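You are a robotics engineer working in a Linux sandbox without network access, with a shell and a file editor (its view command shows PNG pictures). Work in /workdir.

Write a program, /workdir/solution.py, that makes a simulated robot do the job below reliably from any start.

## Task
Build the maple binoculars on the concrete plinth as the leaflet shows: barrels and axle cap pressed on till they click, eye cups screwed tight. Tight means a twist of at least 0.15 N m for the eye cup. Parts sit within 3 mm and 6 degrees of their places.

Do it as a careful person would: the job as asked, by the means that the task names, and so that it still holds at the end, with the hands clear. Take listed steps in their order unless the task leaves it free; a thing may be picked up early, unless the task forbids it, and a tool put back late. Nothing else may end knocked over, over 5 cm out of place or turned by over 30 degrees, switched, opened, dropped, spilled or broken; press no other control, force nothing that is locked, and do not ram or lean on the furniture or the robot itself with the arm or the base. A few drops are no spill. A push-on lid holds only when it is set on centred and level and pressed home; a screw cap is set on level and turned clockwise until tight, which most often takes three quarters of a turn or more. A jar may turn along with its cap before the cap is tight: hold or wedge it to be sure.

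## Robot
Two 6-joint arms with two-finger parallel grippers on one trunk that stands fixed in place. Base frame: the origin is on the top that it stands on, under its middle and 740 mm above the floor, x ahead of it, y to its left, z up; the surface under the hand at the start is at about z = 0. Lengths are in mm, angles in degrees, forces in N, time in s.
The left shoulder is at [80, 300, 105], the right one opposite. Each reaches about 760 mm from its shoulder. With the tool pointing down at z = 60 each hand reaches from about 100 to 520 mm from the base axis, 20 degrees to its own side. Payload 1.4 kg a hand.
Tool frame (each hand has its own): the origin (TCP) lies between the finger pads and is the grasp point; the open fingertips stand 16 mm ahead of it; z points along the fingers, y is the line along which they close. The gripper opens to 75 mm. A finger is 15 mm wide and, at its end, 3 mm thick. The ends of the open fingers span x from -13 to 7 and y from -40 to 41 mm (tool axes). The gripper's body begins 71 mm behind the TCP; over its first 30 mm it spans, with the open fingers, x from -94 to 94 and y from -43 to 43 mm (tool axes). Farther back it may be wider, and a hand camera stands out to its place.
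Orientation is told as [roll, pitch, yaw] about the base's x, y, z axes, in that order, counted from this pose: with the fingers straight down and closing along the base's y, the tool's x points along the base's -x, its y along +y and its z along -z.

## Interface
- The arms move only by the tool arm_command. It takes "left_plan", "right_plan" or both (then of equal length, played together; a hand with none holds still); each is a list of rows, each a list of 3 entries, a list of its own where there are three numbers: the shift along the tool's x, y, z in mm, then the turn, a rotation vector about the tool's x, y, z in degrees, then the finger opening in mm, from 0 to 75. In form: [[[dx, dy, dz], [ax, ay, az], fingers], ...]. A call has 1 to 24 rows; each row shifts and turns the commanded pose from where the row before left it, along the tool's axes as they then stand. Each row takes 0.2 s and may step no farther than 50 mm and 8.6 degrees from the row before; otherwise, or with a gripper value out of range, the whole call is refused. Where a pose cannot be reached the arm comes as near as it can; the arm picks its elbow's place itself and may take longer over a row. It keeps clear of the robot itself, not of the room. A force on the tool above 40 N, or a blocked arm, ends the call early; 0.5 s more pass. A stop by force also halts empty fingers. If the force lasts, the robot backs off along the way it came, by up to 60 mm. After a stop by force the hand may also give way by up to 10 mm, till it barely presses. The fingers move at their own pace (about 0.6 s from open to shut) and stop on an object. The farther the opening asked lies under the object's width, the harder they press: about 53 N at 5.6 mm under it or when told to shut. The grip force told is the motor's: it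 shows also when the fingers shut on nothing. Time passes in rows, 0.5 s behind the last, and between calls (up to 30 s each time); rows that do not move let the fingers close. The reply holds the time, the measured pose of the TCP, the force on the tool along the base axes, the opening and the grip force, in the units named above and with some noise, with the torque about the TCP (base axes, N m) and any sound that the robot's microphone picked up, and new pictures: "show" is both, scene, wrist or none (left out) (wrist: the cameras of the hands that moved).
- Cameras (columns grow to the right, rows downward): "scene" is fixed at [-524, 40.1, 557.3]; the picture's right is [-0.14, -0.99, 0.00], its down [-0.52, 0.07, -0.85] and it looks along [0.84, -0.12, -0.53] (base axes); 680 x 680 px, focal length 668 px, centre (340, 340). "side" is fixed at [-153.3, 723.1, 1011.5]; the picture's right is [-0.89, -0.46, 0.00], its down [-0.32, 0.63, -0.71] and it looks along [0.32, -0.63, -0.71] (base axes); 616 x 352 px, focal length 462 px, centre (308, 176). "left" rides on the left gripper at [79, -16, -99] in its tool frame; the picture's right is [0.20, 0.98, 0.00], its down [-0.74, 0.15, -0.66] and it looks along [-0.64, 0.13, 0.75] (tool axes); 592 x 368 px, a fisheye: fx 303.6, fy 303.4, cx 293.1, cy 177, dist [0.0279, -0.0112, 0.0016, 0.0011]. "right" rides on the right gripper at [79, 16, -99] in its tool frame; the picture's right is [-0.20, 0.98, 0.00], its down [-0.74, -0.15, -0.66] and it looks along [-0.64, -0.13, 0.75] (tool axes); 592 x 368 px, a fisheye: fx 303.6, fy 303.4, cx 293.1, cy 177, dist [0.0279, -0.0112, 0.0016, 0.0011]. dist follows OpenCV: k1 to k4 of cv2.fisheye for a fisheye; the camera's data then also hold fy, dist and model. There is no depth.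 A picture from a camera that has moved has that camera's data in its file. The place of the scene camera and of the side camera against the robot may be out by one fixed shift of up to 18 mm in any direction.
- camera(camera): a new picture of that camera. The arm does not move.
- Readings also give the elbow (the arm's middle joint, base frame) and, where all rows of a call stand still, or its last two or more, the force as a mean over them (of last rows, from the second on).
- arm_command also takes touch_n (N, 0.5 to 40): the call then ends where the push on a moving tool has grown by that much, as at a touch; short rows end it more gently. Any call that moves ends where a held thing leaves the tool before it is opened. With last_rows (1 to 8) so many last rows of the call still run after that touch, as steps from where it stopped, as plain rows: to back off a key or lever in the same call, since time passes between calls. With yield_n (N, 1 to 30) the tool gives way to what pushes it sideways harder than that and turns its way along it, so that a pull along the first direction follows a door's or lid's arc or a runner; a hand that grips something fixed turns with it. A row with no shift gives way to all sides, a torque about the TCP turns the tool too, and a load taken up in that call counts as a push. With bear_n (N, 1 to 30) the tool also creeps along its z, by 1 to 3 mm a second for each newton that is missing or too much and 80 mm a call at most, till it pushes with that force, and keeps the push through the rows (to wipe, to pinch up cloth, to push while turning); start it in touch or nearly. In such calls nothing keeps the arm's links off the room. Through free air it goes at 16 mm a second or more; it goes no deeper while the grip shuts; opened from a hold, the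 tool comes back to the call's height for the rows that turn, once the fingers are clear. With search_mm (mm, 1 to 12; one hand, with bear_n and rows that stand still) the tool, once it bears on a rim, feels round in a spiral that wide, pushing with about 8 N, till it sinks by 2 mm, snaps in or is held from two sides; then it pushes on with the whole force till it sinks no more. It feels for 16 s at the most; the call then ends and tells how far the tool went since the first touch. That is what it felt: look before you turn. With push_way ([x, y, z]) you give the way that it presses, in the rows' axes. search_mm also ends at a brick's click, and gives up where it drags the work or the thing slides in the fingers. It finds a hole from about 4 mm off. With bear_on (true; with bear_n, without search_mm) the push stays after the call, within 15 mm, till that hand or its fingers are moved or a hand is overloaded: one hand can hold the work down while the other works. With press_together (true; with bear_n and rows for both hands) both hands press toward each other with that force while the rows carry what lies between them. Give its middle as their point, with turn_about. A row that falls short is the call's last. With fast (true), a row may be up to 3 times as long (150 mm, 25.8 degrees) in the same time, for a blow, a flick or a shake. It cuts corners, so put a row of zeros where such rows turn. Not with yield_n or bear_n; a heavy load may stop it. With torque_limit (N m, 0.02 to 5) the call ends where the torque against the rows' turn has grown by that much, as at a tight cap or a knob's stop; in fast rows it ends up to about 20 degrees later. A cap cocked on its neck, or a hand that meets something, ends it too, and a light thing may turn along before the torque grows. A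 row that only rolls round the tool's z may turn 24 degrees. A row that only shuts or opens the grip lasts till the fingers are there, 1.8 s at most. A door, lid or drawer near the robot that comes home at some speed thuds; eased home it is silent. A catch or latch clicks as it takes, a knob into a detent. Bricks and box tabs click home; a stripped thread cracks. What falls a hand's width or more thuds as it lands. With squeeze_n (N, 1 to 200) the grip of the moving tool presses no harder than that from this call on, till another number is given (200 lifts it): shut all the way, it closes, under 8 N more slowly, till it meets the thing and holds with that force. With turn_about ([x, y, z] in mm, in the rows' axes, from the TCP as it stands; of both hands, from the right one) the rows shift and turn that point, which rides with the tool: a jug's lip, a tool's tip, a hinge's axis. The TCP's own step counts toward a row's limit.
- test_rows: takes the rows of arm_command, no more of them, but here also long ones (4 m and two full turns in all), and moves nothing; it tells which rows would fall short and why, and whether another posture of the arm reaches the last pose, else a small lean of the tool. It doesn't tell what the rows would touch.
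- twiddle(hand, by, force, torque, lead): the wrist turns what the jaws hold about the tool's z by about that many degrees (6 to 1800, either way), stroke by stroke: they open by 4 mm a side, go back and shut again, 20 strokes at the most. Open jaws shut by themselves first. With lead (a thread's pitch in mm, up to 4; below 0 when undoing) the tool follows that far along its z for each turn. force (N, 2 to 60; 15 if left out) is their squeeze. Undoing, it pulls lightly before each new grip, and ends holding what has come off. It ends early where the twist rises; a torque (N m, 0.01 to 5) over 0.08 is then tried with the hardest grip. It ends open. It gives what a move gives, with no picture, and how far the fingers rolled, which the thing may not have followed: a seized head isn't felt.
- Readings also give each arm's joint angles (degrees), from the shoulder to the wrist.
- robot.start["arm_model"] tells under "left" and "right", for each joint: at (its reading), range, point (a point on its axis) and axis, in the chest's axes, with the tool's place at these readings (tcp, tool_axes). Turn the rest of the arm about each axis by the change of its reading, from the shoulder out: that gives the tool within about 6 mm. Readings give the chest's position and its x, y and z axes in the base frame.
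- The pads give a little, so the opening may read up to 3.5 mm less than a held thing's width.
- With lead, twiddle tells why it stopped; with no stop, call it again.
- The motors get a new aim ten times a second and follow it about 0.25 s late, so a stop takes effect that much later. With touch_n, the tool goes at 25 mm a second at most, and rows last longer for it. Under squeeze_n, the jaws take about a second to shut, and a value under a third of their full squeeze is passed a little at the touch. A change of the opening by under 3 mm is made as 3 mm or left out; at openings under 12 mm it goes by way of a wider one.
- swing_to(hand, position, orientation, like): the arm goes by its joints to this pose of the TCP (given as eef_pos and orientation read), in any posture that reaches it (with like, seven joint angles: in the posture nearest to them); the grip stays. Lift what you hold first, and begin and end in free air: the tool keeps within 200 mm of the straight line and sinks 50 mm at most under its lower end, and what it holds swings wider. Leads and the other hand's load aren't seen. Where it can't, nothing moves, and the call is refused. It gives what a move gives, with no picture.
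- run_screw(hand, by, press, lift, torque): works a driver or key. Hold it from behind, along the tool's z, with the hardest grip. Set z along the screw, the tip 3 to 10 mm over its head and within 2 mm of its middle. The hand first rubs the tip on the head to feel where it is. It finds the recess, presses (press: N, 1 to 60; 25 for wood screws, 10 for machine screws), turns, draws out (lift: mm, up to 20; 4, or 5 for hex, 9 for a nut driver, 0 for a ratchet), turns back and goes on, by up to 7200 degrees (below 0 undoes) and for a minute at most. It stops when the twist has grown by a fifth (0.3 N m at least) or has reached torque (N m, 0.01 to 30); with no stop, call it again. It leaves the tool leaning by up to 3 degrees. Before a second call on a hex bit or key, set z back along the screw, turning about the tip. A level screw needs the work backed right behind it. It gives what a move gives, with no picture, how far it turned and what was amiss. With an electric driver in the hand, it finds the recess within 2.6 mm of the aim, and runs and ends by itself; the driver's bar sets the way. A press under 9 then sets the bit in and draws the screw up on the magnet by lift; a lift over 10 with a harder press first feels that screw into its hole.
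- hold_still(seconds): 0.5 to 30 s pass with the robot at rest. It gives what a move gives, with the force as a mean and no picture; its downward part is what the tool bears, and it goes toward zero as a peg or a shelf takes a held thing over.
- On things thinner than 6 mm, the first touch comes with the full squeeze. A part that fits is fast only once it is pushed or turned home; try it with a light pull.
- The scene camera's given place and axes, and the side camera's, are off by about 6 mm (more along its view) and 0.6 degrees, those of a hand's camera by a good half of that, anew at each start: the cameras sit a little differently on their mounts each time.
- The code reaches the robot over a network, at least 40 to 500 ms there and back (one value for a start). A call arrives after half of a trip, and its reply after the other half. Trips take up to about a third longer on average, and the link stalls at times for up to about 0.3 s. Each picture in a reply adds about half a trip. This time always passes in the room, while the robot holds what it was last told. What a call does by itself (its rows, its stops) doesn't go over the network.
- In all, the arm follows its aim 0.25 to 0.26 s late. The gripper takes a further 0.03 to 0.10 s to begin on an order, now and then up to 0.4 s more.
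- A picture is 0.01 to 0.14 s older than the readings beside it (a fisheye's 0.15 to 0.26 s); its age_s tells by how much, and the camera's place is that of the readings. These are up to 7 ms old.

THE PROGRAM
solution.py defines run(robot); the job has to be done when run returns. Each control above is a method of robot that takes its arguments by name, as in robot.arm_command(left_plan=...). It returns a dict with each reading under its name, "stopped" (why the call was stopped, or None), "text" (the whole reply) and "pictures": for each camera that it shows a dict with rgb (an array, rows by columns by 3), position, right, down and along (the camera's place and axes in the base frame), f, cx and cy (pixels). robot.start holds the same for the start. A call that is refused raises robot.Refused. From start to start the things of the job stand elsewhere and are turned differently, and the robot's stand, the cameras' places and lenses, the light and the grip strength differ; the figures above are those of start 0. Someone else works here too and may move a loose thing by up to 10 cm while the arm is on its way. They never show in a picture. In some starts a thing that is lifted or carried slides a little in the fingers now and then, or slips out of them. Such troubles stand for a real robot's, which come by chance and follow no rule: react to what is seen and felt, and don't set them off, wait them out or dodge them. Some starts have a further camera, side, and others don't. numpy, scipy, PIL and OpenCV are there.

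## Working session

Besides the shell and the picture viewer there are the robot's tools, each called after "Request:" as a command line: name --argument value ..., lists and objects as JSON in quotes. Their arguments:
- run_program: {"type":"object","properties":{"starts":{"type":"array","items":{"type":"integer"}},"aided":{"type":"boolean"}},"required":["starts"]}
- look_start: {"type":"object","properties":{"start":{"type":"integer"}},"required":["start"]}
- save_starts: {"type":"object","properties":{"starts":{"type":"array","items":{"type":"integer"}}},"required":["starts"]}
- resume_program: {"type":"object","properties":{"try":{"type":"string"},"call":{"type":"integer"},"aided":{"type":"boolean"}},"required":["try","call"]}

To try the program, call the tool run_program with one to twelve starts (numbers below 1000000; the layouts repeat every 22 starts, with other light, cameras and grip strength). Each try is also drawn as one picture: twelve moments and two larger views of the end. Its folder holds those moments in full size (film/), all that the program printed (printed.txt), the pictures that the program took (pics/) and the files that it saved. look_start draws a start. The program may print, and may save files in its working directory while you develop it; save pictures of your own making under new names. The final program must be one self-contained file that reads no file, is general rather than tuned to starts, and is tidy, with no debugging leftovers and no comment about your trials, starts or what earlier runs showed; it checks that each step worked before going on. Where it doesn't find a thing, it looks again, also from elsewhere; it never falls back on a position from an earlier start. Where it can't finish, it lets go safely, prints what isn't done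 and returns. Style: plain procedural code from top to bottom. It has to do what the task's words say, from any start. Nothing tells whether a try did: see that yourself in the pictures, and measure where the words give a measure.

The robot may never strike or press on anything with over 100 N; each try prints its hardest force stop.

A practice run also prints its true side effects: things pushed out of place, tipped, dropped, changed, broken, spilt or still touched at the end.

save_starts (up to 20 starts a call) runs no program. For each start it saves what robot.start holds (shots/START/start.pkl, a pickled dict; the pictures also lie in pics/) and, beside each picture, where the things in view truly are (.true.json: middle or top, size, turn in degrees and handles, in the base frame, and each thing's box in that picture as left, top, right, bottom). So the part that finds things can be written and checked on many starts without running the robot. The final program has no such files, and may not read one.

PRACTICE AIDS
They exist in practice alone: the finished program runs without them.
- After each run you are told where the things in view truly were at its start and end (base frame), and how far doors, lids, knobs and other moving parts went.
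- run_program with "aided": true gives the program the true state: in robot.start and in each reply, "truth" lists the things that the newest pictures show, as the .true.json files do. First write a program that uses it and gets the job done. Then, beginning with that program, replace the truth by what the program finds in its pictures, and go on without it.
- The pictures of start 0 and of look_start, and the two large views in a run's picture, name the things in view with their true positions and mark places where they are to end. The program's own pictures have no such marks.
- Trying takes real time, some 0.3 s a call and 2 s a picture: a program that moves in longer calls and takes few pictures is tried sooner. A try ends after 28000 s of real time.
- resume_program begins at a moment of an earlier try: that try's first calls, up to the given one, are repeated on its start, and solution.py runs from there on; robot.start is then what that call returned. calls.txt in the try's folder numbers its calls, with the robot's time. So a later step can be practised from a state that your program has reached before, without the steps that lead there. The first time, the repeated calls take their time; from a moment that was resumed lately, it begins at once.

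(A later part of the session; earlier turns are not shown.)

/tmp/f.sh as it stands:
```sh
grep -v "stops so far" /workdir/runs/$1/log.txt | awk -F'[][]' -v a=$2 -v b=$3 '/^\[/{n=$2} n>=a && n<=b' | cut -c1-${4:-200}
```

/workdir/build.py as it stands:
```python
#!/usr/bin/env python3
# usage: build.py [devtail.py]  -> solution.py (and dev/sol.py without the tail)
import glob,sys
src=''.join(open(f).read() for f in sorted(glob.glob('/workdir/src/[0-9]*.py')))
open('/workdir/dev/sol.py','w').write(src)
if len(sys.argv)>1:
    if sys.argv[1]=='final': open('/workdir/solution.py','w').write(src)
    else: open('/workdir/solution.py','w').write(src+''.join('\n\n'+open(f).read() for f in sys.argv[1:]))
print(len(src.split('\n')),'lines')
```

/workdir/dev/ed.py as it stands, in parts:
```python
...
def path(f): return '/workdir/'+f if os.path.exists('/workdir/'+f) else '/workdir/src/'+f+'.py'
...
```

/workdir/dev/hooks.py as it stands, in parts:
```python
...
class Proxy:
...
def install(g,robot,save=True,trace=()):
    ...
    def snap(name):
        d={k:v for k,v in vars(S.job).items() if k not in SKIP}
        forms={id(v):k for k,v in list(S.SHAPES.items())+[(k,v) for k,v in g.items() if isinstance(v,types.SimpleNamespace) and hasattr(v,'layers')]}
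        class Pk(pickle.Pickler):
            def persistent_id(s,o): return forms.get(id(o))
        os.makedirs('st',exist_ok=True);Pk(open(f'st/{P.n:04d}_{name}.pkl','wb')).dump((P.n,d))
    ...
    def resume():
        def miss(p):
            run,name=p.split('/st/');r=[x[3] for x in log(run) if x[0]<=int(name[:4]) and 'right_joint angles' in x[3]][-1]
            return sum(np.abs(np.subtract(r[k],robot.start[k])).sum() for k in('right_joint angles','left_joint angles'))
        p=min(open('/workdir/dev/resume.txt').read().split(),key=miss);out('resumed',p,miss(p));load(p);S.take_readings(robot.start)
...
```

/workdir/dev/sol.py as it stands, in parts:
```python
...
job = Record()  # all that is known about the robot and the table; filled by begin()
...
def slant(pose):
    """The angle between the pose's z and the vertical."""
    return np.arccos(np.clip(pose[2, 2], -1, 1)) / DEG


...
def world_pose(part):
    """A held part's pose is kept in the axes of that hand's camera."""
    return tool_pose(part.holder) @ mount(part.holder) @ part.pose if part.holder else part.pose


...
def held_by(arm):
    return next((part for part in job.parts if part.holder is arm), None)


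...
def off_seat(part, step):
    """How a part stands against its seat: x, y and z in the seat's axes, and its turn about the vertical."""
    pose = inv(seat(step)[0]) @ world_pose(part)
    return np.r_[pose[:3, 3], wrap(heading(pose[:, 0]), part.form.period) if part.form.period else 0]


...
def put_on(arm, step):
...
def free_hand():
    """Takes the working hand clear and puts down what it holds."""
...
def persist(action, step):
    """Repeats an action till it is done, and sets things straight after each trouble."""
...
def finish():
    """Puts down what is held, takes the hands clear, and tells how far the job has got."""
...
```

```bash
cd /workdir; cat src/7_hand.py src/9_run.py
```

```text
# ---------------------------------------------------------------- ways to hold a part

ALL_ROUND = np.arange(0, 360, 15)
TILTS = (-42, -36, -30, -24, -12, 0, 10, 17, 25, 35, 40, 44, 49, 55, 60)


def site(width, tips, x=0, yaws=ALL_ROUND, cost=0):
    """A place to grip an upright part: its width there, the fingertips' height, and the ways the hand may face."""
    return Record(width=width, tips=tips, x=x, yaws=yaws, cost=cost)


SITES = {
    "lens hood": [site(56, 13)],
    "lens": [site(41, 6.5)],
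    "barrel": [site(15.8, 55)],
    "bridge": [site(42, 2.5, yaws=(0, 180)), site(6.6, 35, cost=4)],
    "prism housing": [site(48, 10, yaws=(0, 180)), site(6.6, 38, x=20, cost=4)],
    "yoke": [site(30.2, 2.5, x=x, yaws=(0, 180), cost=abs(x) / 8) for x in (0, -14, 14, -29, 29)],
    "focus ring": [site(26.4, 2.5)],
    "dioptre ring": [site(26.4, 2.5)],
    "axle cap": [site(16.2, 3)],
    "long eyepiece": [site(24.2, 8)],
    "short eyepiece": [site(24.2, 3)],
    "eye cup": [site(31, 8)],
}
LYING_SITES = {  # the other parts are taken by their middle
    "barrel": (0, 0, 16), "bridge": (0, 0, 42), "prism housing": (20, 0, 50), "eye cup": (0, 0, 5)}


def lies(pose):
    return bool(slant(pose) > 45)


def on_head(pose):
    return slant(pose) > 150


def spins(form, spacing=360):
    """The turns about its own axis that leave a part looking alike."""
    return turn(2, np.arange(0, 360, form.period or spacing))


def at_rest(form, pose):
    """How a part that is let go in this pose comes to rest on the table."""
    ups = np.vstack([(rest @ spins(form, 5))[:, 2, :3] for rest in [np.eye(4)] + form.fallen]) @ pose[:3, :3].T
    up = ups[ups[:, 2].argmax()]
    return touch_down(form, nudge(pose, np.r_[0, 0, 0, unit(np.cross(up, UP)) * np.arccos(min(up[2], 1)) / DEG]))


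def room_to(arm, form, tools, opening):
    """The least room between the hand and a shape, for tool poses in the shape's axes."""
    return (distance_to(form.layers, apply(tools, opened_balls(arm, opening)[:, :3])) - arm.balls[:, 3]).min(1)


def site_tools(place, yaws, tilts):
    """Tool poses, in the part's axes, with the lowest corner of the fingertips at the site's height."""
    tools = shift(place.x) @ pointing(yaws, tilts) @ inv(PINCH)
    tools[..., 2, 3] += place.tips + 6 * np.cos(tilts * DEG) + 6.3 * np.abs(np.sin(tilts * DEG))
    return tools


def grips(arm, part, pose):
    """The ways to grip a part that rests at this pose, in groups of one width: tool poses in the part's axes."""
    if lies(pose):
        turns = ((0,), ALL_ROUND) if on_head(pose) else ((-30, -15, 0, 15, 30), (0, 180))
        rolls, yaws, tilts = grid(*turns, np.arange(-40, 63, 6)).T
        point = np.array(LYING_SITES.get(part.name, part.form.middle))
        level = inv(pose @ shift(*point)) @ shift(*apply(pose, point)) @ turn(2, heading(pose[:, 2]))
        width = -2 * side_distance(next(layer for layer in part.form.layers if layer.z1 > point[2]), point)
        tools = shift(*point) @ turn(2, rolls) @ level @ pointing(yaws, tilts) @ inv(PINCH)
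        clear = (room_to(arm, part.form, tools, wide(width)) > 2) & (room_to(arm, TABLE, pose @ tools, wide(width)) > -1)
        return [Record(arm=arm, tools=tools, width=width, tilts=tilts, cost=np.where(clear, (rolls / 20) ** 2, np.inf))]
    groups = []
    for place in SITES[part.name]:
        yaws, tilts = grid(place.yaws, TILTS).T
        groups.append(Record(arm=arm, tools=site_tools(place, yaws, tilts), width=place.width, tilts=tilts,
                             cost=place.cost + ((tilts - 10) / 20) ** 2))
    return groups


def wide(width):
    return min(width + 18, 75)


def away(tools):
    """The direction in which the hand comes and goes."""
    return unit(UP - tools[..., :3, 2])


def hand_cost(arm, tools, opening, rise=0, ignore=()):
    """How awkward it is for the hand to stand at these poses, to leave them, and to come down on them by rise.

    At the top of the rise it may lean by a few degrees.
    """
    poses = np.stack([tools] * 4)
    poses[1:, :, 2, 3] += np.array([3, 3, 3 + rise])[:, None]
    poses[2, :, :3, 3] += 20 * away(tools)
    joints = solve(true_base(arm), poses)
    margins, room = slack(arm, joints), np.zeros(len(tools))
    margin = (margins + np.array([0, 0, 4, 4])[:, None]).min(0)
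    for stage in joints[1:4 if rise else 3]:
        fine = np.flatnonzero((margin > 2) & (room >= 0))
        if len(fine):
            clear = clearance(arm, stage[fine], opening, ignore, laden=False)
            room[fine] = np.where(clear < 3, -1, np.maximum(room[fine], 20 / np.maximum(clear, 3)))
    return np.where((margin > 2) & (room >= 0), room + 25 / np.maximum(margin, 2), np.inf)


def wariness(tools):
    """The extra cost of tool poses that are like those that have been tried before."""
    return sum(8 * np.exp(-norm((tools - tool)[:, :3] * [2, 2, 2, 0.03], axis=(1, 2))) for tool in job.tried)


def holds(part, pose, ignore=()):
    """The grips by which the arms can take a part from this pose, each with its cost."""
    found = []
    for group in [group for arm in job.arms.values() for group in grips(arm, part, pose)]:
        arm, tools = group.arm, pose @ group.tools
        cost = group.cost + hand_cost(arm, tools, wide(group.width), ignore=[part, *ignore]) + wariness(tools)
        order = [i for i in np.argsort(cost) if np.isfinite(cost[i])]
        if not part.form.period and not lies(pose):
            order = list({group.tilts[i]: i for i in order[::-1]}.values())
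        if order:
            found.append(Record(arm=arm, tools=group.tools[order], tilts=group.tilts[order], cost=cost[order], width=group.width))
    return found


def cheapest(options):
    return min((option for option in options if option), key=lambda option: option.cost, default=None)


def best_grip(part, ways, goals, rise=0, ignore=()):
    """Of these ways to take a part, the easiest that also takes it to one of the goals; or None."""
    options = []
    for way in ways:
        tools = (goals[:, None] @ way.tools).reshape(-1, 4, 4)
        cost = hand_cost(way.arm, tools, way.width + 10, rise, [part, *ignore]).reshape(len(goals), -1) + way.cost
        cost += np.array([(slant(goal) / 15) ** 2 * (not lies(goal)) for goal in goals])[:, None]
        goal, tool = np.unravel_index(cost.argmin(), cost.shape)
        if np.isfinite(cost.min()):
            options.append(Record(part=part, arm=way.arm, tool=way.tools[tool], width=way.width, goal=goals[goal],
                                  cost=cost.min() + (way.arm is not job.working)))
    return cheapest(options)


# ---------------------------------------------------------------- taking and leaving

def in_hand(part):
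    """A held part's pose in the tool's axes."""
    return mount(part.holder) @ part.pose


def lead_point(arm):
    """The point of the hand that matters: the held part's origin, or the pinch of the fingers."""
    return in_hand(held_by(arm)) if held_by(arm) else PINCH


def straight(arm, goal, pace=4):
    """The postures that take the hand's lead point straight to a pose."""
    return glide(arm, posture(arm), lead_point(arm), goal, pace)


def way_off(arm, joints, ignore=()):
    """Postures that lead from these joints into free air, or as far as there is room."""
    tool = tool_pose(arm, joints)
    direction = UP if held_by(arm) else away(tool)
    path = glide(arm, joints, lead_point(arm), shift(*120 * direction) @ tool @ lead_point(arm), 10.1)
    room = clearance(arm, np.vstack([joints, path]), arm.opening, ignore, laden=False)
    free = (clearance(arm, path, arm.opening) > ROOM + 6) & (lowest(arm, path) > TALLEST_PART + 10)
    cramped = room[2:] < min(room[:2].min() - 1, 8)
    return path[:np.argmax(np.r_[free[:-1] | cramped, True]) + 1]


def way_to(arm, goal, ignore=()):
    """Postures that take the hand's lead point from free air to just short of a pose."""
    joints = solve(true_base(arm), goal @ inv(lead_point(arm)))
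    if slack(arm, joints) < -8:
        raise Trouble(f"the {arm.name} arm does not reach")
    return way_off(arm, glide(arm, joints, lead_point(arm), goal, 10)[-1], ignore)[::-1]


def leave(arm):
    """Takes the hand from where it has worked into free air."""
    free_move(arm, way_off(arm, posture(arm)))


def sight(arm, part, within_mm=12, close=False):
    """Looks at a part, which has to be where it is thought to be. From close by, its edges have to show."""
    before = part.pose
    job.last_place = before[:3, 3]
    view = look(arm, searching=True)
    if not known(part) or part.number not in view.seen and (
            close or colour_share(view, part, seen_pose(view, part), "table") > 0.15):
        forget(part)
        raise Trouble(f"the {part.name} is not where it was")
    if norm(gap(before, part.pose)[:3]) > within_mm:
        raise Trouble(f"the {part.name} has moved")


def weighing(axes, tolerances):
    """Weights for a miss, from tolerances along and about these axes."""
    return block_diag(axes[:3, :3].T, axes[:3, :3].T) / np.array(tolerances, float)[:, None]


def surround(grip):
    """Brings the open fingers round a part."""
    arm, part = grip.arm, grip.part
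    tool = part.pose @ grip.tool
    drive(arm, straight(arm, shift(z=1.5) @ tool @ PINCH))
    leeway = np.interp((tool @ PINCH)[2, 3], [11, 15], [1, 1.8])  # in height, which is less close to the table
    if settle(arm, PINCH, tool @ PINCH, weighing(turn(2, heading(tool[:, 1])), [1.5, 1.2, leeway, 1.5, 1.2, 2])) > 4:
        raise Trouble(f"the hand does not get round the {part.name}")


def pick(grip):
    """Grips a part, measures how it sits in the hand, and lifts it."""
    arm, part = grip.arm, grip.part
    job.last_grip, part.taken_from = part.pose @ grip.tool, part.pose
    take_over(arm)
    arm.opening = wide(grip.width)
    travel(arm, way_to(arm, part.pose @ grip.tool @ PINCH, [part])[0])
    sight(arm, part)
    free_move(arm, way_to(arm, part.pose @ grip.tool @ PINCH, [part]))
    sight(arm, part, close=True)
    surround(grip)
    set_fingers(arm, 0)
    if not grip.width - 5 < arm.width < grip.width + 2:
        add_doubt(part, [5, 5, 0, 0, 0, 10])
        set_fingers(arm, wide(grip.width))
        raise Trouble(f"the grip on the {part.name} has failed")
    arm.opening = max(grip.width - 10, 0)
    tool = tool_pose(arm)
    part.pose = shift(*tool[:2, 1] * (tool[:3, 1] @ (tool - part.pose @ grip.tool)[:3, 3])) @ part.pose
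    add_doubt(part, [1, 1, 0.1, 0.7, 0.7, 3])
    view = look(arm)
    by_state = seen_by_state(view, part)
    doubt = by_state @ job.doubt @ by_state.T
    part.pose, part.holder, part.width, part.planned = seen_pose(view, part), arm, arm.width, grip.goal @ grip.tool
    set_doubt(part.slot, np.zeros(6))
    job.doubt[part.slot, part.slot] = doubt
    leave(arm)


def feel_hold(arm):
    """Makes sure that the part is still in the hand."""
    part = held_by(arm)
    if arm.width < part.width - 3:
        lose(part, world_pose(part)[:3, 3])
        raise Trouble(f"the {part.name} has slipped out")


def check_hold(arm):
    feel_hold(arm)
    return look(arm)


def let_go(arm, pose, spreads):
    """Opens the hand. The part is expected to come to rest at this pose."""
    feel_hold(arm)
    part = held_by(arm)
    part.pose, part.holder = pose, None
    reset_doubt(part, spreads)
    set_fingers(arm, part.width + 12)


def put_down(arm):
    """Sets the held part on the table as planned. A part that leans a little rights itself."""
    part = held_by(arm)

    def lowered():
        return touch_down(part.form, part.planned @ in_hand(part))

    travel(arm, way_to(arm, lowered())[0])
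    check_hold(arm)
    free_move(arm, way_to(arm, lowered()))
    check_hold(arm)
    for _ in range(3):
        height = apply(world_pose(part), part.form.skin)[:, 2].min()
        if height > 0.7:
            drive(arm, straight(arm, shift(z=-height - 2) @ world_pose(part)))
    rest = at_rest(part.form, world_pose(part))
    scatter = 3 + abs(slant(world_pose(part)) - slant(rest)) / 3
    let_go(arm, rest, [scatter, scatter, 0.15, 0.15, 0.15, scatter])
    leave(arm)
    sight(arm, part, 30)


# ---------------------------------------------------------------- the job

MOST_PARTS = 20


def begin(robot):
    start = robot.start
    vars(job).clear()
    vars(job).update(robot=robot, arms={}, parts=[], leaflet=[], planned=[], dropped=set(), table_colour={}, working=None,
                     walls=FIRST_WALLS, surveyed=False, steps=[], tried=[],
                     last_grip=np.eye(4), last_place=None, missed=[],
                     heard="", mishaps=(Trouble, robot.Refused, ValueError, IndexError, TypeError),
                     doubt=np.zeros((2 * ERRORS + 6 * MOST_PARTS,) * 2), random=np.random.default_rng(0))
    job.fixtures = [fixture(POST, shift()), fixture(POLE, shift(z=55) @ turn(1, -19))]
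    for i, (name, y) in enumerate((("right", -300), ("left", 300))):
        model = start["arm_model"][name]
        left, _, right = np.linalg.svd(np.array(model["tool_axes"]).T)
        tool = shift(*model["tcp"]) @ shift(z=105.1)
        tool[:3, :3] = left @ right
        camera = inv(tool) @ picture_pose(start["pictures"][name])
        arm = Record(name=name, base=shift(60, y), mount=camera, balls=hand_balls(camera[:3, 3]),
                     slot=slice(ERRORS * i, ERRORS * (i + 1)), error=ERROR_MEAN.copy(), lead=LEAD_MEAN.copy(),
                     lead_doubt=np.diag(LEAD_SPREAD.ravel() ** 2), kick=np.array([KICK, KICK]),
                     aim=None, rows=0, read=np.zeros(6), told=np.zeros(6), opening=75.0)
        set_doubt(arm.slot, ERROR_SPREAD)
        job.arms[name] = arm
        job.fixtures.append(fixture(ARM_BASE, arm.base))
    take_readings(start)
    for arm in job.arms.values():
        arm.view = new_view(start["pictures"][arm.name], arm.name)


def loose(step):
    return [part for part in named(step.name) if not part.built]


def over_seat(step, point):
    return point is not None and norm(point[:2] - seat(step)[0][:2, 3]) < 20


def prepare(step):
    """Stands a step's part up or moves it, before the work is tall. Tells whether there is no more to do for now."""
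    parts = [part for part in loose(step) if all(part is not other.meant for other in job.steps[:step.number])]
    grip = cheapest(grip_for(step, part, part.pose) for part in parts)
    step.meant = grip and grip.part
    return bool(grip) or not parts or not move_nearer(step, parts[-1])


def carry_out(step):
    """Does the next thing towards a step. Tells whether the step is done."""
    if not step.part:
        parts = [part for part in loose(step) if over_seat(step, part.pose[:3, 3])] or loose(step)
        if not parts:
            job.missed = []
            raise Trouble(f"the {step.name} is not to be found")
        grip = cheapest(grip_for(step, part, part.pose) for part in parts)
        if not grip:
            if not any(move_nearer(step, part) for part in parts):
                raise Trouble(f"the {step.name} cannot be got at")
            return False
        move = grip.cost > 10 and best_move(step, grip.part)
        if move and move.onward_cost < grip.cost - 3:
            pick(move)
            put_down(move.arm)
            return False
        pick(grip)
        put_on(grip.arm, step)
    if step.name in THREAD:
        screw_tight(step)
    step.done = True
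    return True


def free_hand():
    """Takes the working hand clear and puts down what it holds."""
    arm = job.working
    if arm:
        leave(arm)
        if held_by(arm):
            check_hold(arm)
            set_aside(arm)


def find_lost():
    """Looks for a part that has got away. One that seems to have dropped on to its guides must not be on the table, too."""
    step = next(step for step in job.steps if not step.part)
    job.planned = []
    if step.name in lacking() and over_seat(step, job.last_place):
        part = add_part(step.name, resting(step))
        reset_doubt(part, SETTLING)
        if find_on_guides(job.working, step, part) > 0.45:
            job.planned = [fixture(part.form, part.pose)]
        forget(part)
    search([], job.last_place)
    seeming, job.planned = job.planned, []
    if seeming and step.name in lacking():
        part = add_part(step.name, seeming[0].pose)
        reset_doubt(part, SETTLING)
        if step.name not in PRESSED:
            count_as_built(step, part)
    job.missed = lacking()


def follow_plinth():
    """Takes up a plinth that has been found anew. Its label and all that is built on it go with it."""
    if "plinth" in lacking():
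        job.missed = []
        raise Trouble("the plinth is not to be found")
    old, new = job.base.part, named("plinth")[0]
    if new is not old:
        new.pose = new.pose @ turn(2, 0 if new.pose[:, 0] @ old.pose[:, 0] > 0 else 180)
        job.base.part = new
        for part in job.parts:
            if part.built:
                part.pose = new.pose @ inv(old.pose) @ part.pose
                add_doubt(part, [3, 3, 0, 0, 0, 2])


def persist(action, step):
    """Repeats an action till it is done, and sets things straight after each trouble."""
    troubles, upset = 0, False
    for _ in range(30):
        try:
            if upset:
                free_hand()
            upset = False
            if lacking() and lacking() != job.missed:
                find_lost()
            follow_plinth()
            if action(step):
                return
        except job.mishaps as trouble:
            print(f"Trying again: {trouble}.")
            job.tried.append(job.last_grip)
            troubles, upset = troubles + 1, True
            if troubles == 12:
                break
    raise Trouble("too many tries have failed")


def finish():
    """Puts down what is held, takes the hands clear, and tells how far the job has got."""
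    for _ in range(3):
        try:
            free_hand()
            for arm in job.arms.values():
                park(arm)
            break
        except job.mishaps as trouble:
            print(f"The hands are not clear yet: {trouble}.")
    undone = [step.name for step in job.steps if not step.done] if job.steps else ["all steps"]
    print("Not done: " + ", ".join(undone) + "." if undone else "The binoculars are built.")


def run(robot):
    begin(robot)
    try:
        survey()
        job.base = Record(part=named("plinth")[0])
        job.steps = leaflet_steps(job.base)
        for step in job.steps:
            persist(prepare, step)
        for step in job.steps:
            persist(carry_out, step)
    except job.mishaps as trouble:
        print(f"Stopping: {trouble}.")
    finish()
```

```bash
cd /workdir; cat > dev/t11.py <<'E'
def run(robot):
    import sys,time,json,glob;sys.path.insert(0,'/workdir/dev');import hooks
    H=hooks.install(globals(),robot);H.resume();H.max_calls=H.P.n+170
    try:
        step=next(s for s in job.steps if not s.done)
        arm=job.working
        if held_by(arm):
            held_by(arm).least_slant=slant(world_pose(held_by(arm)))
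            try: put_on(arm,step);step.done=True;print('placed',step.name,off_seat(step.part,step))
            except Trouble as e: print(e);free_hand()
        if not step.done: persist(carry_out,step)
    except hooks.Budget as e: print(e)
    except Exception: hooks.out(hooks.traceback.format_exc());print(hooks.traceback.format_exc()[-160:])
    H.snap('end');H.finish()
E
printf "043_start69/st/0572_put_on\n043_start73/st/0663_put_on\n043_start68/st/0213_put_on\n" > dev/resume.txt; ./build.py dev/t11.py; bash /tmp/f.sh 043_start69 572 640 170 | grep -v "look r\|look l\|settle" | head -40
```

```text
2640 lines
[572]  pick -> width 28.8 in hand off plan [-1.44  0.32 -0.49  0.37 -0.99  0.12]
[572]  put_on yoke
[586]   level_out -> al/ac [-1.02  0.39] over-top 3.1 over-seat 49.3 tilt [-0.47  0.66] yaw 1.2 F [0.3, -0.2, -0.9] w 28.8
[586]   engage yoke
[614]     level_out -> al/ac [-0.63 -0.33] over-top 7.0 over-seat 53.4 tilt [-1.62  0.99] yaw 0.8 F [-0.7, -0.4, -0.8] w 28.8
[621]    line_up -> PECK want [ 0.04 -0.01] got [ 0.71 -2.36] yaw -0.10 0.03
[622]    dip -> al/ac [-1.28 -4.91] over-top 6.5 over-seat 52.9 tilt [0.   2.17] yaw 0.2 F [-3.0, -1.7, 2.6] w 28.8 
[624]    press -> al/ac [-1.95 -5.2 ] over-top 5.9 over-seat 52.4 tilt [0.07 2.08] yaw 0.0 F [-1.9, -1.5, -1.5] w 28.8 
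[625]    dip -> al/ac [-1.89 -4.41] over-top 10.1 over-seat 56.5 tilt [-0.97  2.52] yaw 0.1 F [-1.4, -0.8, -2.1] w 28.8 
```

Request:
resume_program --try "043_start69" --call 572 --aided true

```text
start 69: the program ran to its end; ended at 1009 s after 39 calls; force stops 0; side effects: none; picture: runs/044_start69/film.png
truly, at the start (base frame, mm): concrete plinth middle [358.0, -205.0, 16.0], turned 122.0 degrees; axle bridge middle [426.0, -83.0, 37.0], turned 161.0 degrees; eyepiece yoke middle [623.0, -346.0, 6.0], turned 51.0 degrees; lens hood middle [271.0, -36.0, 17.0], turned -114.0 degrees; objective lens middle [123.0, 66.0, 8.0], turned -177.0 degrees; prism housing middle [176.0, -117.0, 39.0], turned -170.0 degrees; lens hood middle [222.0, -290.0, 17.0], turned -151.0 degrees; objective lens middle [404.0, -378.0, 8.0], turned 74.0 degrees; prism housing middle [725.0, -298.0, 39.0], turned 38.0 degrees; long eyepiece middle [231.0, 83.0, 13.0], turned 25.0 degrees; short eyepiece middle [600.0, -249.0, 7.0], turned -68.0 degrees; dioptre ring middle [509.0, -286.0, 6.0], turned 28.0 degrees; focus ring middle [160.0, 195.0, 7.0], turned 38.0 degrees; maple barrel middle [349.0, 139.0, 24.0], turned -145.0 degrees; eye cup middle [354.0, 15.0, 9.0], turned 113.0 degrees; maple barrel middle [512.0, -517.0, 24.0], turned -168.0 degrees
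truly, at the end (base frame, mm): concrete plinth middle [358.0, -205.0, 16.0], turned 122.0 degrees; axle bridge middle [361.0, -206.0, 138.0], turned 122.0 degrees; eyepiece yoke middle [362.0, -205.0, 148.0], turned -58.0 degrees; lens hood middle [331.0, -163.0, 39.0], turned 165.0 degrees; objective lens middle [331.0, -163.0, 56.0], turned 122.0 degrees; prism housing middle [385.0, -244.0, 150.0], turned -59.0 degrees; lens hood middle [387.0, -250.0, 39.0], turned -71.0 degrees; objective lens middle [387.0, -250.0, 56.0], turned 94.0 degrees; prism housing middle [337.0, -167.0, 150.0], turned 123.0 degrees; long eyepiece middle [231.0, 83.0, 13.0], turned 25.0 degrees; short eyepiece middle [600.0, -249.0, 7.0], turned -68.0 degrees; dioptre ring middle [509.0, -286.0, 6.0], turned 28.0 degrees; focus ring middle [160.0, 195.0, 7.0], turned 38.0 degrees; maple barrel middle [332.0, -162.0, 86.0], turned -66.0 degrees; eye cup middle [354.0, 15.0, 9.0], turned 113.0 degrees; maple barrel middle [387.0, -250.0, 86.0], turned -93.0 degrees
611 placed yoke [-0.74  0.33  1.55  0.36]
calls 611 looks 9 real 59 cpu 3 []
```

```bash
cd /workdir; bash /tmp/f.sh 044_start69 0 700 190 | tail -50; bash /tmp/f.sh 043_start69 572 760 190 | grep -n "slide_home\|PECK\|PRINT"
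```

```text
resumed 043_start69/st/0572_put_on 0.0
[572] put_on yoke
[575]  look r 18 HELD 77% step [-0.13 -0.15 -0.04 -0.48 -2.12 -0.62] hou9:73 yok6:77 pli0:100
[578]  look r 18 HELD 80% step [-0.19 -0.21  0.21 -1.4   0.29 -0.52] hou9:75 yok6:81 pli0:100
[586]   settle 7 steps [-1.55 -0.62 -0.87 -0.76  1.41 -1.03] -> [ 0.07  0.71  1.17 -0.46  0.57 -1.39] 1.9
[586]  level_out -> al/ac [-0.7   0.12] over-top 3.3 over-seat 49.5 tilt [-0.43  0.6 ] yaw 1.4 F [-0.6, 0.6, -1.2] w 28.8
[586]  engage yoke
[587]    look r 18 HELD 86% step [ 0.22  0.03 -0.5  -1.69 -0.22 -1.08] hou9:79 yok6:87 pli0:100
[590]    settle 3 steps [-2.04 -0.36  1.28  0.14 -0.22 -1.5 ] -> [-0.94 -0.62 -0.49 -1.35  0.94  0.07] 4.1
[591]    look r 18 HELD 83% step [ 0.3   0.34 -0.75 -2.73 -2.34 -2.28] hou9:74 yok6:83 pli0:100
[593]    settle 2 steps [-0.3  -0.53 -0.51 -1.26  0.79 -0.05] -> [-0.22 -0.21 -0.18 -1.09  0.72  0.03] 1.2
[594]    look r 18 HELD 73% step [ 0.3   0.44 -0.77 -3.36 -2.34 -2.62] hou9:77 yok6:74 pli0:100
[596]    settle 2 steps [-0.58 -0.47 -0.38 -1.21  0.8  -0.08] -> [-0.39 -0.34  0.13 -1.12  0.69  0.01] 1.6
[597]    look r 18 HELD 77% step [ 0.23  0.3  -0.56 -2.82 -1.6  -2.01] hou9:77 yok6:77 pli0:100
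[599]    settle 2 steps [-0.67 -0.65 -0.3  -1.12  0.75 -0.06] -> [ 0.02 -0.16  1.49 -0.92  0.45 -0.15] 1.5
[600]    look r 18 HELD 77% step [ 0.45  0.   -0.97 -0.94 -0.62 -0.67] hou9:80 yok6:78 pli0:100
[602]    settle 2 steps [ 0.32  0.31  1.61 -0.86  0.36  0.05] -> [-0.42 -0.24  0.17 -1.26  0.93  0.06] 1.5
[603]    look r 18 HELD 74% step [ 0.21  0.45 -0.24 -4.37  1.29 -2.32] hou9:83 yok6:74 pli0:100
[603]   line_up -> PECK want [ 0.04 -0.02] got [ 0.04 -0.18] yaw -0.10 -0.18
[604]   dip -> al/ac [ 0.21 -1.16] over-top -5.5 over-seat 41.0 tilt [-0.57  0.25] yaw -0.3 F [-2.2, -0.9, -0.8] w 28.8 
[607]   slide_home -> al/ac [ 0.19 -0.42] over-top -45.0 over-seat 1.4 tilt [-0.    0.03] yaw 0.1 F [3.0, 3.5, 3.9] w 28.8 True
[607]  engage -> al/ac [ 0.19 -0.42] over-top -45.0 over-seat 1.4 tilt [-0.    0.03] yaw 0.1 F [3.0, 3.5, 3.9] w 28.8
[611]   look r 18  hou9:89 hou12:73 yok6:82 pli0:100
[611]  find_on_guides -> 0.82 [-0.74  0.33  1.55  0.36]
[611] PRINT placed yoke [-0.74  0.33  1.55  0.36]
27:[621]    line_up -> PECK want [ 0.04 -0.01] got [ 0.71 -2.36] yaw -0.10 0.03
42:[641]    line_up -> PECK want [ 0.04 -0.02] got [-0.1  -0.22] yaw -0.10 -0.12
53:[654]    line_up -> PECK want [-1.06 -0.51] got [-1.08 -0.64] yaw -0.11 -0.09
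68:[675]    line_up -> PECK want [-0.36 -0.24] got [-0.33 -0.21] yaw 0.35 0.38
90:[706]    line_up -> PECK want [-1.38 -1.81] got [-1.09 -2.03] yaw -0.48 -0.53
103:[724]    line_up -> PECK want [-0.33 -1.01] got [-0.5  -0.82] yaw -0.12 -0.16
114:[739]    line_up -> PECK want [ 0.29 -0.86] got [ 0.42 -0.84] yaw -0.05 0.02
116:[748] PRINT Trying again: the yoke sticks on its way down.
119:[751] PRINT Trying again: there is no place to put the yoke down.
122:[753] PRINT Trying again: there is no place to put the yoke down.
125:[755] PRINT Trying again: there is no place to put the yoke down.
128:[757] PRINT Trying again: there is no place to put the yoke down.
131:[759] PRINT Trying again: there is no place to put the yoke down.
```

```bash
cd /workdir; cat src/1_base.py src/2_arm.py
```

```text
"""Builds the maple binoculars on the concrete plinth, as the leaflet shows.

The hand cameras find the parts by colour and outline. Every picture is matched
against edge models of the parts, and one Kalman filter keeps both the parts'
poses and the errors of the arms' readings. Each part is then gripped, measured
in the hand, lined up over its place, put on, and checked.

Lengths are in mm, angles in degrees, forces in N. A pose is a 4 x 4 matrix.
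"""
import itertools
from types import SimpleNamespace as Record

import cv2
import numpy as np
from numpy.linalg import inv, norm
from scipy.linalg import block_diag
from scipy.spatial import ConvexHull

DEG = np.pi / 180
UP = np.array([0.0, 0.0, 1.0])
job = Record()  # all that is known about the robot and the table; filled by begin()


class Trouble(Exception):
    """A step has not worked."""


# ---------------------------------------------------------------- poses

def rotation(vector):
    return cv2.Rodrigues(np.array(vector, float) * DEG)[0]


def rotvec(matrix):
    return cv2.Rodrigues(np.ascontiguousarray(matrix[:3, :3]))[0].ravel() / DEG


def shift(x=0.0, y=0.0, z=0.0):
    pose = np.eye(4)
    pose[:3, 3] = x, y, z
    return pose


def turn(axis, angle):
    """The pose, or array of poses, turned about axis 0, 1 or 2."""
    angle = np.asarray(angle, float) * DEG
    i, j = (axis + 1) % 3, (axis + 2) % 3
    pose = np.zeros(angle.shape + (4, 4))
    pose[..., axis, axis] = pose[..., 3, 3] = 1
    pose[..., i, i] = pose[..., j, j] = np.cos(angle)
    pose[..., j, i] = np.sin(angle)
    pose[..., i, j] = -np.sin(angle)
    return pose


def apply(pose, points):
    return points @ np.swapaxes(pose[..., :3, :3], -1, -2) + (
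        pose[:3, 3] if pose.ndim == 2 else pose[..., None, :3, 3])


def nudge(pose, step):
    """The pose shifted by step[:3] and turned about its own origin by step[3:]."""
    moved = pose.copy()
    moved[:3, 3] += step[:3]
    moved[:3, :3] = rotation(step[3:]) @ pose[:3, :3]
    return moved


def gap(start, end):
    """The step that nudges start into end."""
    return np.r_[end[:3, 3] - start[:3, 3], rotvec(end[:3, :3] @ start[:3, :3].T)]


def lever(offset):
    """Maps a step of a body to the step of its point at this offset."""
    matrix = np.eye(6)
    matrix[:3, 3:] = np.cross(np.eye(3), offset).T * DEG
    return matrix


def unit(vectors):
    return vectors / (norm(vectors, axis=-1, keepdims=True) + 1e-12)


def wrap(angle, period=360):
    return (angle + period / 2) % period - period / 2


def heading(vector):
    return np.arctan2(vector[1], vector[0]) / DEG


def slant(pose):
    """The angle between the pose's z and the vertical."""
    return np.arccos(np.clip(pose[2, 2], -1, 1)) / DEG


def grid(*axes):
    return np.stack(np.meshgrid(*axes, indexing="ij"), -1).reshape(-1, len(axes)).astype(float)


# ---------------------------------------------------------------- the shapes of the parts

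AROUND = turn(2, np.arange(1, 360, 2))[:, :2, 0]
CHAMFER = 0.4


def solid(z0, z1, r0, r1=None, x=(0, 0), y=0, narrow=0.0, holes=(), chamfers=(CHAMFER, CHAMFER)):
    """A layer of a part: all within a radius of a flat core, less round holes (x, radius).

    The radius goes from r0 at the bottom to r1 at the top, and loses narrow per mm of x.
    The outer edges at the bottom and at the top lose the chamfers.
    """
    return Record(z0=z0, z1=z1, r0=r0, r1=r0 if r1 is None else r1, x0=x[0], x1=x[1], y=y,
                  narrow=narrow, holes=holes, chamfers=chamfers)


def side_distance(layer, points):
    x, y, z = points[..., 0], np.abs(points[..., 1]), points[..., 2]
    core = np.minimum(np.maximum(x - 1.08 * layer.narrow * y, layer.x0), layer.x1)
    radius = layer.r0 - layer.narrow * (core - layer.x0)
    if layer.r1 != layer.r0:
        radius = radius + np.interp(z, [layer.z0, layer.z1], [0, layer.r1 - layer.r0])
    return np.hypot(x - core, np.maximum(y - layer.y, 0)) - radius


def distance_to(layers, points):
    """The signed distance of points from a shape whose holes are filled."""
    nearest = np.full(points.shape[:-1], np.inf)
    for layer in layers:
        side = side_distance(layer, points)
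        level = np.maximum(layer.z0 - points[..., 2], points[..., 2] - layer.z1)
        both = np.hypot(np.maximum(side, 0), np.maximum(level, 0))
        nearest = np.minimum(nearest, both + np.minimum(np.maximum(side, level), 0))
    return nearest


def filled(layers, points):
    result = np.zeros(len(points), bool)
    for layer in layers:
        inside = (side_distance(layer, points) < 0) & (points[:, 2] > layer.z0) & (points[:, 2] < layer.z1)
        for x, radius in layer.holes:
            inside &= np.hypot(points[:, 0] - x, points[:, 1]) > radius
        result |= inside
    return result


def outline(layer, radius):
    """The points of a layer's outline that face the directions AROUND."""
    x = np.where(AROUND[:, 0] > layer.narrow, layer.x1, layer.x0)
    core = np.c_[x, np.sign(AROUND[:, 1]) * layer.y]
    return core + AROUND * (radius - layer.narrow * (x - layer.x0))[:, None]


def spread(loop, z, spacing):
    """Evenly spaced points on a closed line at height z, with their tangents."""
    loop = np.vstack([loop, loop[:1]])
    length = np.r_[0, np.cumsum(norm(np.diff(loop, axis=0), axis=1))]
    count = int(np.clip(length[-1] / spacing, 12, 110))
    at = (np.arange(count) + 0.5) * length[-1] / count
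    before, after = (np.c_[np.interp(at + d, length, loop[:, 0]), np.interp(at + d, length, loop[:, 1]),
                           np.full(count, z)] for d in (-0.3, 0.3))
    return (before + after) / 2, unit(after - before) * length[-1] / count


def rims(layers):
    """Points on a shape's edges, tangents as long as their spacing, and for outer corners the faces' normals and chamfer."""
    found = []
    for layer in layers:
        for z, radius, outer in zip((layer.z0, layer.z1), (layer.r0, layer.r1), layer.chamfers):
            for loop, chamfer in [(outline(layer, radius), outer)] + [(AROUND * r + [x, 0], CHAMFER) for x, r in layer.holes]:
                on, along = spread(loop, z, 2.5)
                faces = np.stack([np.cross(unit(along), UP), np.tile(UP, (len(on), 1))], 1)
                signs = grid((-1, 1), (-1, 1))
                inside = np.array([filled(layers, on - (sign * [0.5, 0.1]) @ faces) for sign in signs]).T
                faces *= (inside @ signs * (inside.sum(1, keepdims=True) == 1))[..., None]
                edge = inside.sum(1) % 2 == 1
                found.append((on[edge], along[edge], faces[edge], np.full((edge.sum(), 1), chamfer)))
    return [np.concatenate(column) for column in zip(*found)]


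def packing(layers):
    """Balls that cover a shape's surface, as rows of x, y, z and radius."""
    rows = []
    for layer in layers:
        radius = max(layer.r0, layer.r1)
        spans = ((layer.x0 - radius, layer.x1 + radius), (-layer.y - radius, layer.y + radius), (layer.z0, layer.z1))
        rows.append(grid(*[np.linspace(a + 3, b - 3, int((b - a) / 9) + 2) if b - a > 9 else [(a + b) / 2]
                           for a, b in spans]))
    centres = np.vstack(rows)
    centres = centres[np.abs(distance_to(layers, centres) + 4) < 5]
    return np.c_[centres, np.full(len(centres), 5)]


def touch_down(form, pose):
    """The pose lowered or raised till a shape touches the table."""
    return shift(z=-apply(pose, form.skin)[:, 2].min()) @ pose


def tipped(form, angle, side):
    """The pose of a shape on the table that is tipped by an angle, towards a heading in its own axes."""
    return touch_down(form, turn(1, angle) @ turn(2, -side))


def shape(colour, layers, period=0, falls=()):
    """A kind of part. It looks alike every period degrees about its z (0: round).

    falls gives the angle and the side to which it is tipped, for each way that it may lie.
    """
    hulls = [np.vstack([np.c_[outline(layer, r)[::6], np.full(30, z)]
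                        for z, r in ((layer.z0, layer.r0), (layer.z1, layer.r1))]) for layer in layers]
    skin = np.vstack(hulls)
    middle = (skin.min(0) + skin.max(0)) / 2
    form = Record(colour=colour, layers=layers, period=period, rims=rims(layers), balls=packing(layers), hulls=hulls,
                  body=[hull for hull, layer in zip(hulls, layers) if layer.r0 + layer.y > 5],
                  skin=skin, middle=middle, size=norm(skin - middle, axis=1).max())
    form.fallen = [tipped(form, *fall) for fall in falls]
    return form


def ring(colour, radius, height):
    return shape(colour, [solid(0, height, radius, holes=[(0, 4.4)], chamfers=(0.4, 0.7))], falls=[(90, 0)])


BARREL_X, PIN_X = 52, 32  # from the middle of the plinth to a barrel and to an eyepiece pin
SHAPES = {
    "plinth": shape("concrete", [
        solid(0, 22, 4.2, x=(-90.8, 90.8), y=40.8, chamfers=(0.1, 0)),
        solid(22, 32, 4.2, x=(-90.8, 90.8), y=40.8, holes=[(-BARREL_X, 28.5), (BARREL_X, 28.5)])], period=180),
    "lens hood": shape("walnut", [
        solid(0, 25.7, 27.9, holes=[(0, 18)]), solid(25.7, 32.9, 23.4, holes=[(0, 21.2)], chamfers=(0, 0.2))], falls=[(90, 0)]),
    "lens": shape("blue", [solid(0, 15, 20.5, chamfers=(1, 1.3))], falls=[(90, 0)]),
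    "barrel": shape("maple", [
        solid(0, 15.2, 27.9, 28, holes=[(0, 24.6)], chamfers=(0.2, 0)), solid(15.2, 19.4, 28, 28.1),
        solid(19.4, 52, 28.1, 21.8, chamfers=(0, 0.7)), solid(52, 75, 8, chamfers=(0, 1.3))], falls=[(100.6, 0)]),
    "bridge": shape("walnut", [
        solid(0, 10, 20.7, x=(-BARREL_X, BARREL_X), holes=[(-BARREL_X, 8.6), (BARREL_X, 8.6)], chamfers=(0.4, 0.6)),
        solid(10, 19, 3.9, x=(-30, -30), chamfers=(0, 1.2)), solid(10, 19, 3.9, x=(30, 30), chamfers=(0, 1.2)),
        solid(10, 74, 3.75, chamfers=(0, 1.2))], period=180, falls=[(105, 90)]),
    "prism housing": shape("maple", [
        solid(0, 31.8, 23.8, x=(0, 20), narrow=0.37, chamfers=(0.1, 0.5)),
        solid(31.8, 78, 3.75, x=(20, 20), chamfers=(0, 1.5))], period=360, falls=[(90, 68.3), (90, -68.3), (90, 180)]),
    "yoke": shape("walnut", [
        solid(0, 11, 14.8, x=(-PIN_X, PIN_X), holes=[(-PIN_X, 4.6), (0, 4.6), (PIN_X, 4.6)], chamfers=(0.4, 0.6))], period=180),
    "focus ring": ring("walnut", 13.1, 13),
    "dioptre ring": ring("red", 13.1, 12),
    "axle cap": shape("brass", [solid(0, 10.3, 7.8), solid(10.3, 14.3, 7.8, 4.8)], falls=[(90, 0)]),
    "long eyepiece": ring("maple", 11.95, 25.9),
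    "short eyepiece": ring("maple", 11.95, 13.8),
    "eye cup": shape("black", [
        solid(0, 10, 13.2, holes=[(0, 4.35)]), solid(10, 17.8, 12.8, 15.6, holes=[(0, 9)])], falls=[(82, 0), (180, 0)]),
}
PAIRED = ("lens hood", "lens", "barrel", "prism housing", "eye cup")


# ---------------------------------------------------------------- the arms

JOINT_AXES = (2, 1, 1, 1, 0, 2)
LINKS = [shift(), shift(20, 0, 105.1), shift(0, 0, 264), shift(-60, 0, 245.05), shift(0, 0, 74), shift()]
TOOL = shift(44, 0, 166.3)
DOWN = turn(1, 180)
LOWEST = np.array([-148, -88, 26, -88, -88, -118])  # a straighter elbow than this cannot be steered
HIGHEST = np.array([148, 118, 175, 88, 88, 118])

STIFFNESS = np.array([1.4, 1.4, 1.4, 0.175, 0.175, 0.175])  # N m for each degree that a joint trails its command
GIVE = np.array([0.35, 0.05, 0.04, 0.07, 0.11, 0.1])  # and how far the link then trails its reading

# What lies between an arm's readings and its true pose: where its base stands, the joints' zeros,
# their sag under load, a rest that is new in each picture, and how the camera sits on its mount.
ERRORS = 30
BASE, ZERO, FLEX, JITTER, MOUNT = (slice(i, i + 6) for i in range(0, ERRORS, 6))
ERROR_MEAN = np.r_[np.zeros(12), 0, 0.05, 0, 0.57, 1.0, 0, np.zeros(12)]
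ERROR_SPREAD = np.array([6, 6, 6, 0.5, 0.5, 0.01,
                         1, 1, 1.5, 2.5, 2.5, 2.5,
                         0.01, 0.06, 0.1, 0.3, 0.5, 0.01,
                         0.06, 0.04, 0.05, 0.1, 0.1, 0.1,
                         2, 2, 2, 0.35, 0.35, 0.35])


def chain(base, joints):
    """The poses of the six links and of the tool, for one posture or an array of them."""
    poses = []
    for j, (link, axis) in enumerate(zip(LINKS, JOINT_AXES)):
        base = base @ link @ turn(axis, joints[..., j])
        poses.append(base)
    return np.stack(poses + [base @ TOOL], -3)


def solve(base, tool):
    """The joint angles for a tool pose, or for an array of them; NaN where the arm is too short."""
    wrist = inv(base) @ tool @ inv(TOOL)
    x, y, z = (wrist[..., i, 3] for i in range(3))
    swivel = np.arctan2(y, x) / DEG
    hand = turn(2, -swivel) @ wrist
    pitch = np.arctan2(hand[..., 0, 2], hand[..., 2, 2]) % (2 * np.pi)
    out = np.hypot(x, y) - 20 - 74 * np.sin(pitch)
    up = z - 105.1 - 74 * np.cos(pitch)
    upper, fore = 264, np.hypot(60, 245.05)
    cosine = (out ** 2 + up ** 2 - upper ** 2 - fore ** 2) / (2 * upper * fore)
    bend = np.arccos(np.where(np.abs(cosine) <= 1, cosine, np.nan))
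    shoulder = np.arctan2(out, up) - np.arctan2(fore * np.sin(bend), upper + fore * cosine)
    elbow = bend + np.arctan2(60, 245.05)
    return np.stack([swivel * DEG, shoulder, elbow, pitch - shoulder - elbow,
                     np.arcsin(-np.clip(hand[..., 1, 2], -1, 1)),
                     np.arctan2(hand[..., 1, 0], hand[..., 1, 1])], -1) / DEG


def joint_axes(poses):
    return np.stack([poses[..., j, :3, axis] for j, axis in enumerate(JOINT_AXES)], -2)


def jacobian(poses, point):
    """How a point on the hand shifts and turns for a degree of each joint."""
    axes = joint_axes(poses)
    return np.vstack([np.cross(axes, point - poses[:6, :3, 3]).T * DEG, axes.T])


def loads(joints):
    """The torque of the arm's weight on each joint, in N m."""
    poses = chain(np.eye(4), joints)
    at = poses[..., :6, :3, 3]
    hand = (poses[..., 5, :, :] @ [8, 0, 70, 1])[..., None, :3]
    centres = np.concatenate([(at[..., :4, :] + at[..., 1:5, :]) / 2, at[..., 4:5, :], hand], -2)
    weights = 9.81 * np.array([0, 1.2, 1.0, 0.4, 0.4, 0.6])[:, None]
    carried = np.triu(np.ones((6, 6)))
    moments = carried @ (centres * weights) - at * (carried @ weights)
    return (np.cross(moments, -UP) * joint_axes(poses)).sum(-1) / 1000


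def true_base(arm):
    return nudge(arm.base, arm.error[BASE])


def joint_error(arm, read):
    return arm.error[ZERO] + arm.error[FLEX] * loads(read) + arm.error[JITTER]


def posture(arm):
    """The joint angles as they truly stand."""
    return arm.read + joint_error(arm, arm.read)


def tool_pose(arm, joints=None):
    return chain(true_base(arm), posture(arm) if joints is None else joints)[..., 6, :, :]


def mount(arm):
    return nudge(arm.mount, arm.error[MOUNT])


def slack(arm, joints):
    """How far the postures are from the nearest joint limit."""
    read = joints - arm.error[ZERO]
    return np.nan_to_num(np.minimum(read - LOWEST, HIGHEST - read).min(-1), nan=-99)


def pointing(yaw, tilt):
    """The tool with level closing line, its fingers leaning by tilt towards the heading yaw."""
    return turn(2, yaw) @ turn(1, -np.asarray(tilt)) @ DOWN


# ---------------------------------------------------------------- the shape of the hand

# Cuts through a finger: z, x of its back, and its inner and outer face counted from the half opening.
FINGER = np.array([(16, -5.5, 0, 2.7), (-10.8, -29, 1.2, 7.6), (-33, -48, 2.1, 16.7), (-58, -80, 3, 27)])
FINGER_FRONT = 7
PINCH = shift(0.7, 0, 10)  # the point between the pads that is put on a part's axis


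def convex(corners):
    return Record(corners=corners, faces=np.unique(ConvexHull(corners).equations.round(4), axis=0))


def finger_piece(cuts, side):
    return convex(np.vstack([grid([back, FINGER_FRONT], [side * inner, side * outer], [z])
                             for z, back, inner, outer in cuts]))


FINGER_PIECES = [(side, finger_piece(cuts, side)) for side in (-1, 1) for cuts in (FINGER[:2], FINGER[1:])]
HAND_PIECES = FINGER_PIECES + [(0, convex(grid([-10, 14], [-66, 66], [-100, -58])))]


def balls_along(start, end, radius, side=0, spacing=None):
    """Rows of x, y, z, radius, and the share of the half opening by which they move along y."""
    count = int(np.ceil(norm(np.subtract(end, start)) / (spacing or radius))) + 1
    return np.c_[np.linspace(start, end, count), np.tile([radius, side], (count, 1))]


def finger_balls(side):
    rows = []
    for z in (14.6, 11, 6, 0, -7, -15, -25, -36, -48, -58):
        back, inner, outer = (np.interp(-z, -FINGER[:, 0], FINGER[:, i]) for i in (1, 2, 3))
        radius, y = (outer - inner) / 2, side * (outer + inner) / 2
        rows.append(balls_along((back + radius, y, z), (FINGER_FRONT - radius, y, z), radius, side, 2 * radius + 1.5))
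    return np.vstack(rows)


def hand_balls(camera):
    body = [balls_along((-72, y, -80), (-8, y, -80), 24, side=y / 41, spacing=32) for y in (-22, -7, 7, 22)]
    return np.vstack([finger_balls(-1), finger_balls(1)] + body + [
        balls_along((-44, 0, -120), (-44, 0, -166), 42), balls_along(camera, camera, 22),
        balls_along((0, camera[1], -130), (60, camera[1], -112), 14, spacing=20)])


LINK_BALLS = {1: balls_along((0, 0, 70), (0, 0, 230), 40),
              2: np.vstack([balls_along((0, 0, 0), (-55, 0, 25), 60), balls_along((-60, 0, 65), (-60, 0, 245), 40)]),
              3: np.vstack([balls_along((0, 0, 37), (0, 0, 74), 40), balls_along((-35, 0, 74), (-60, 0, 74), 38)])}
```

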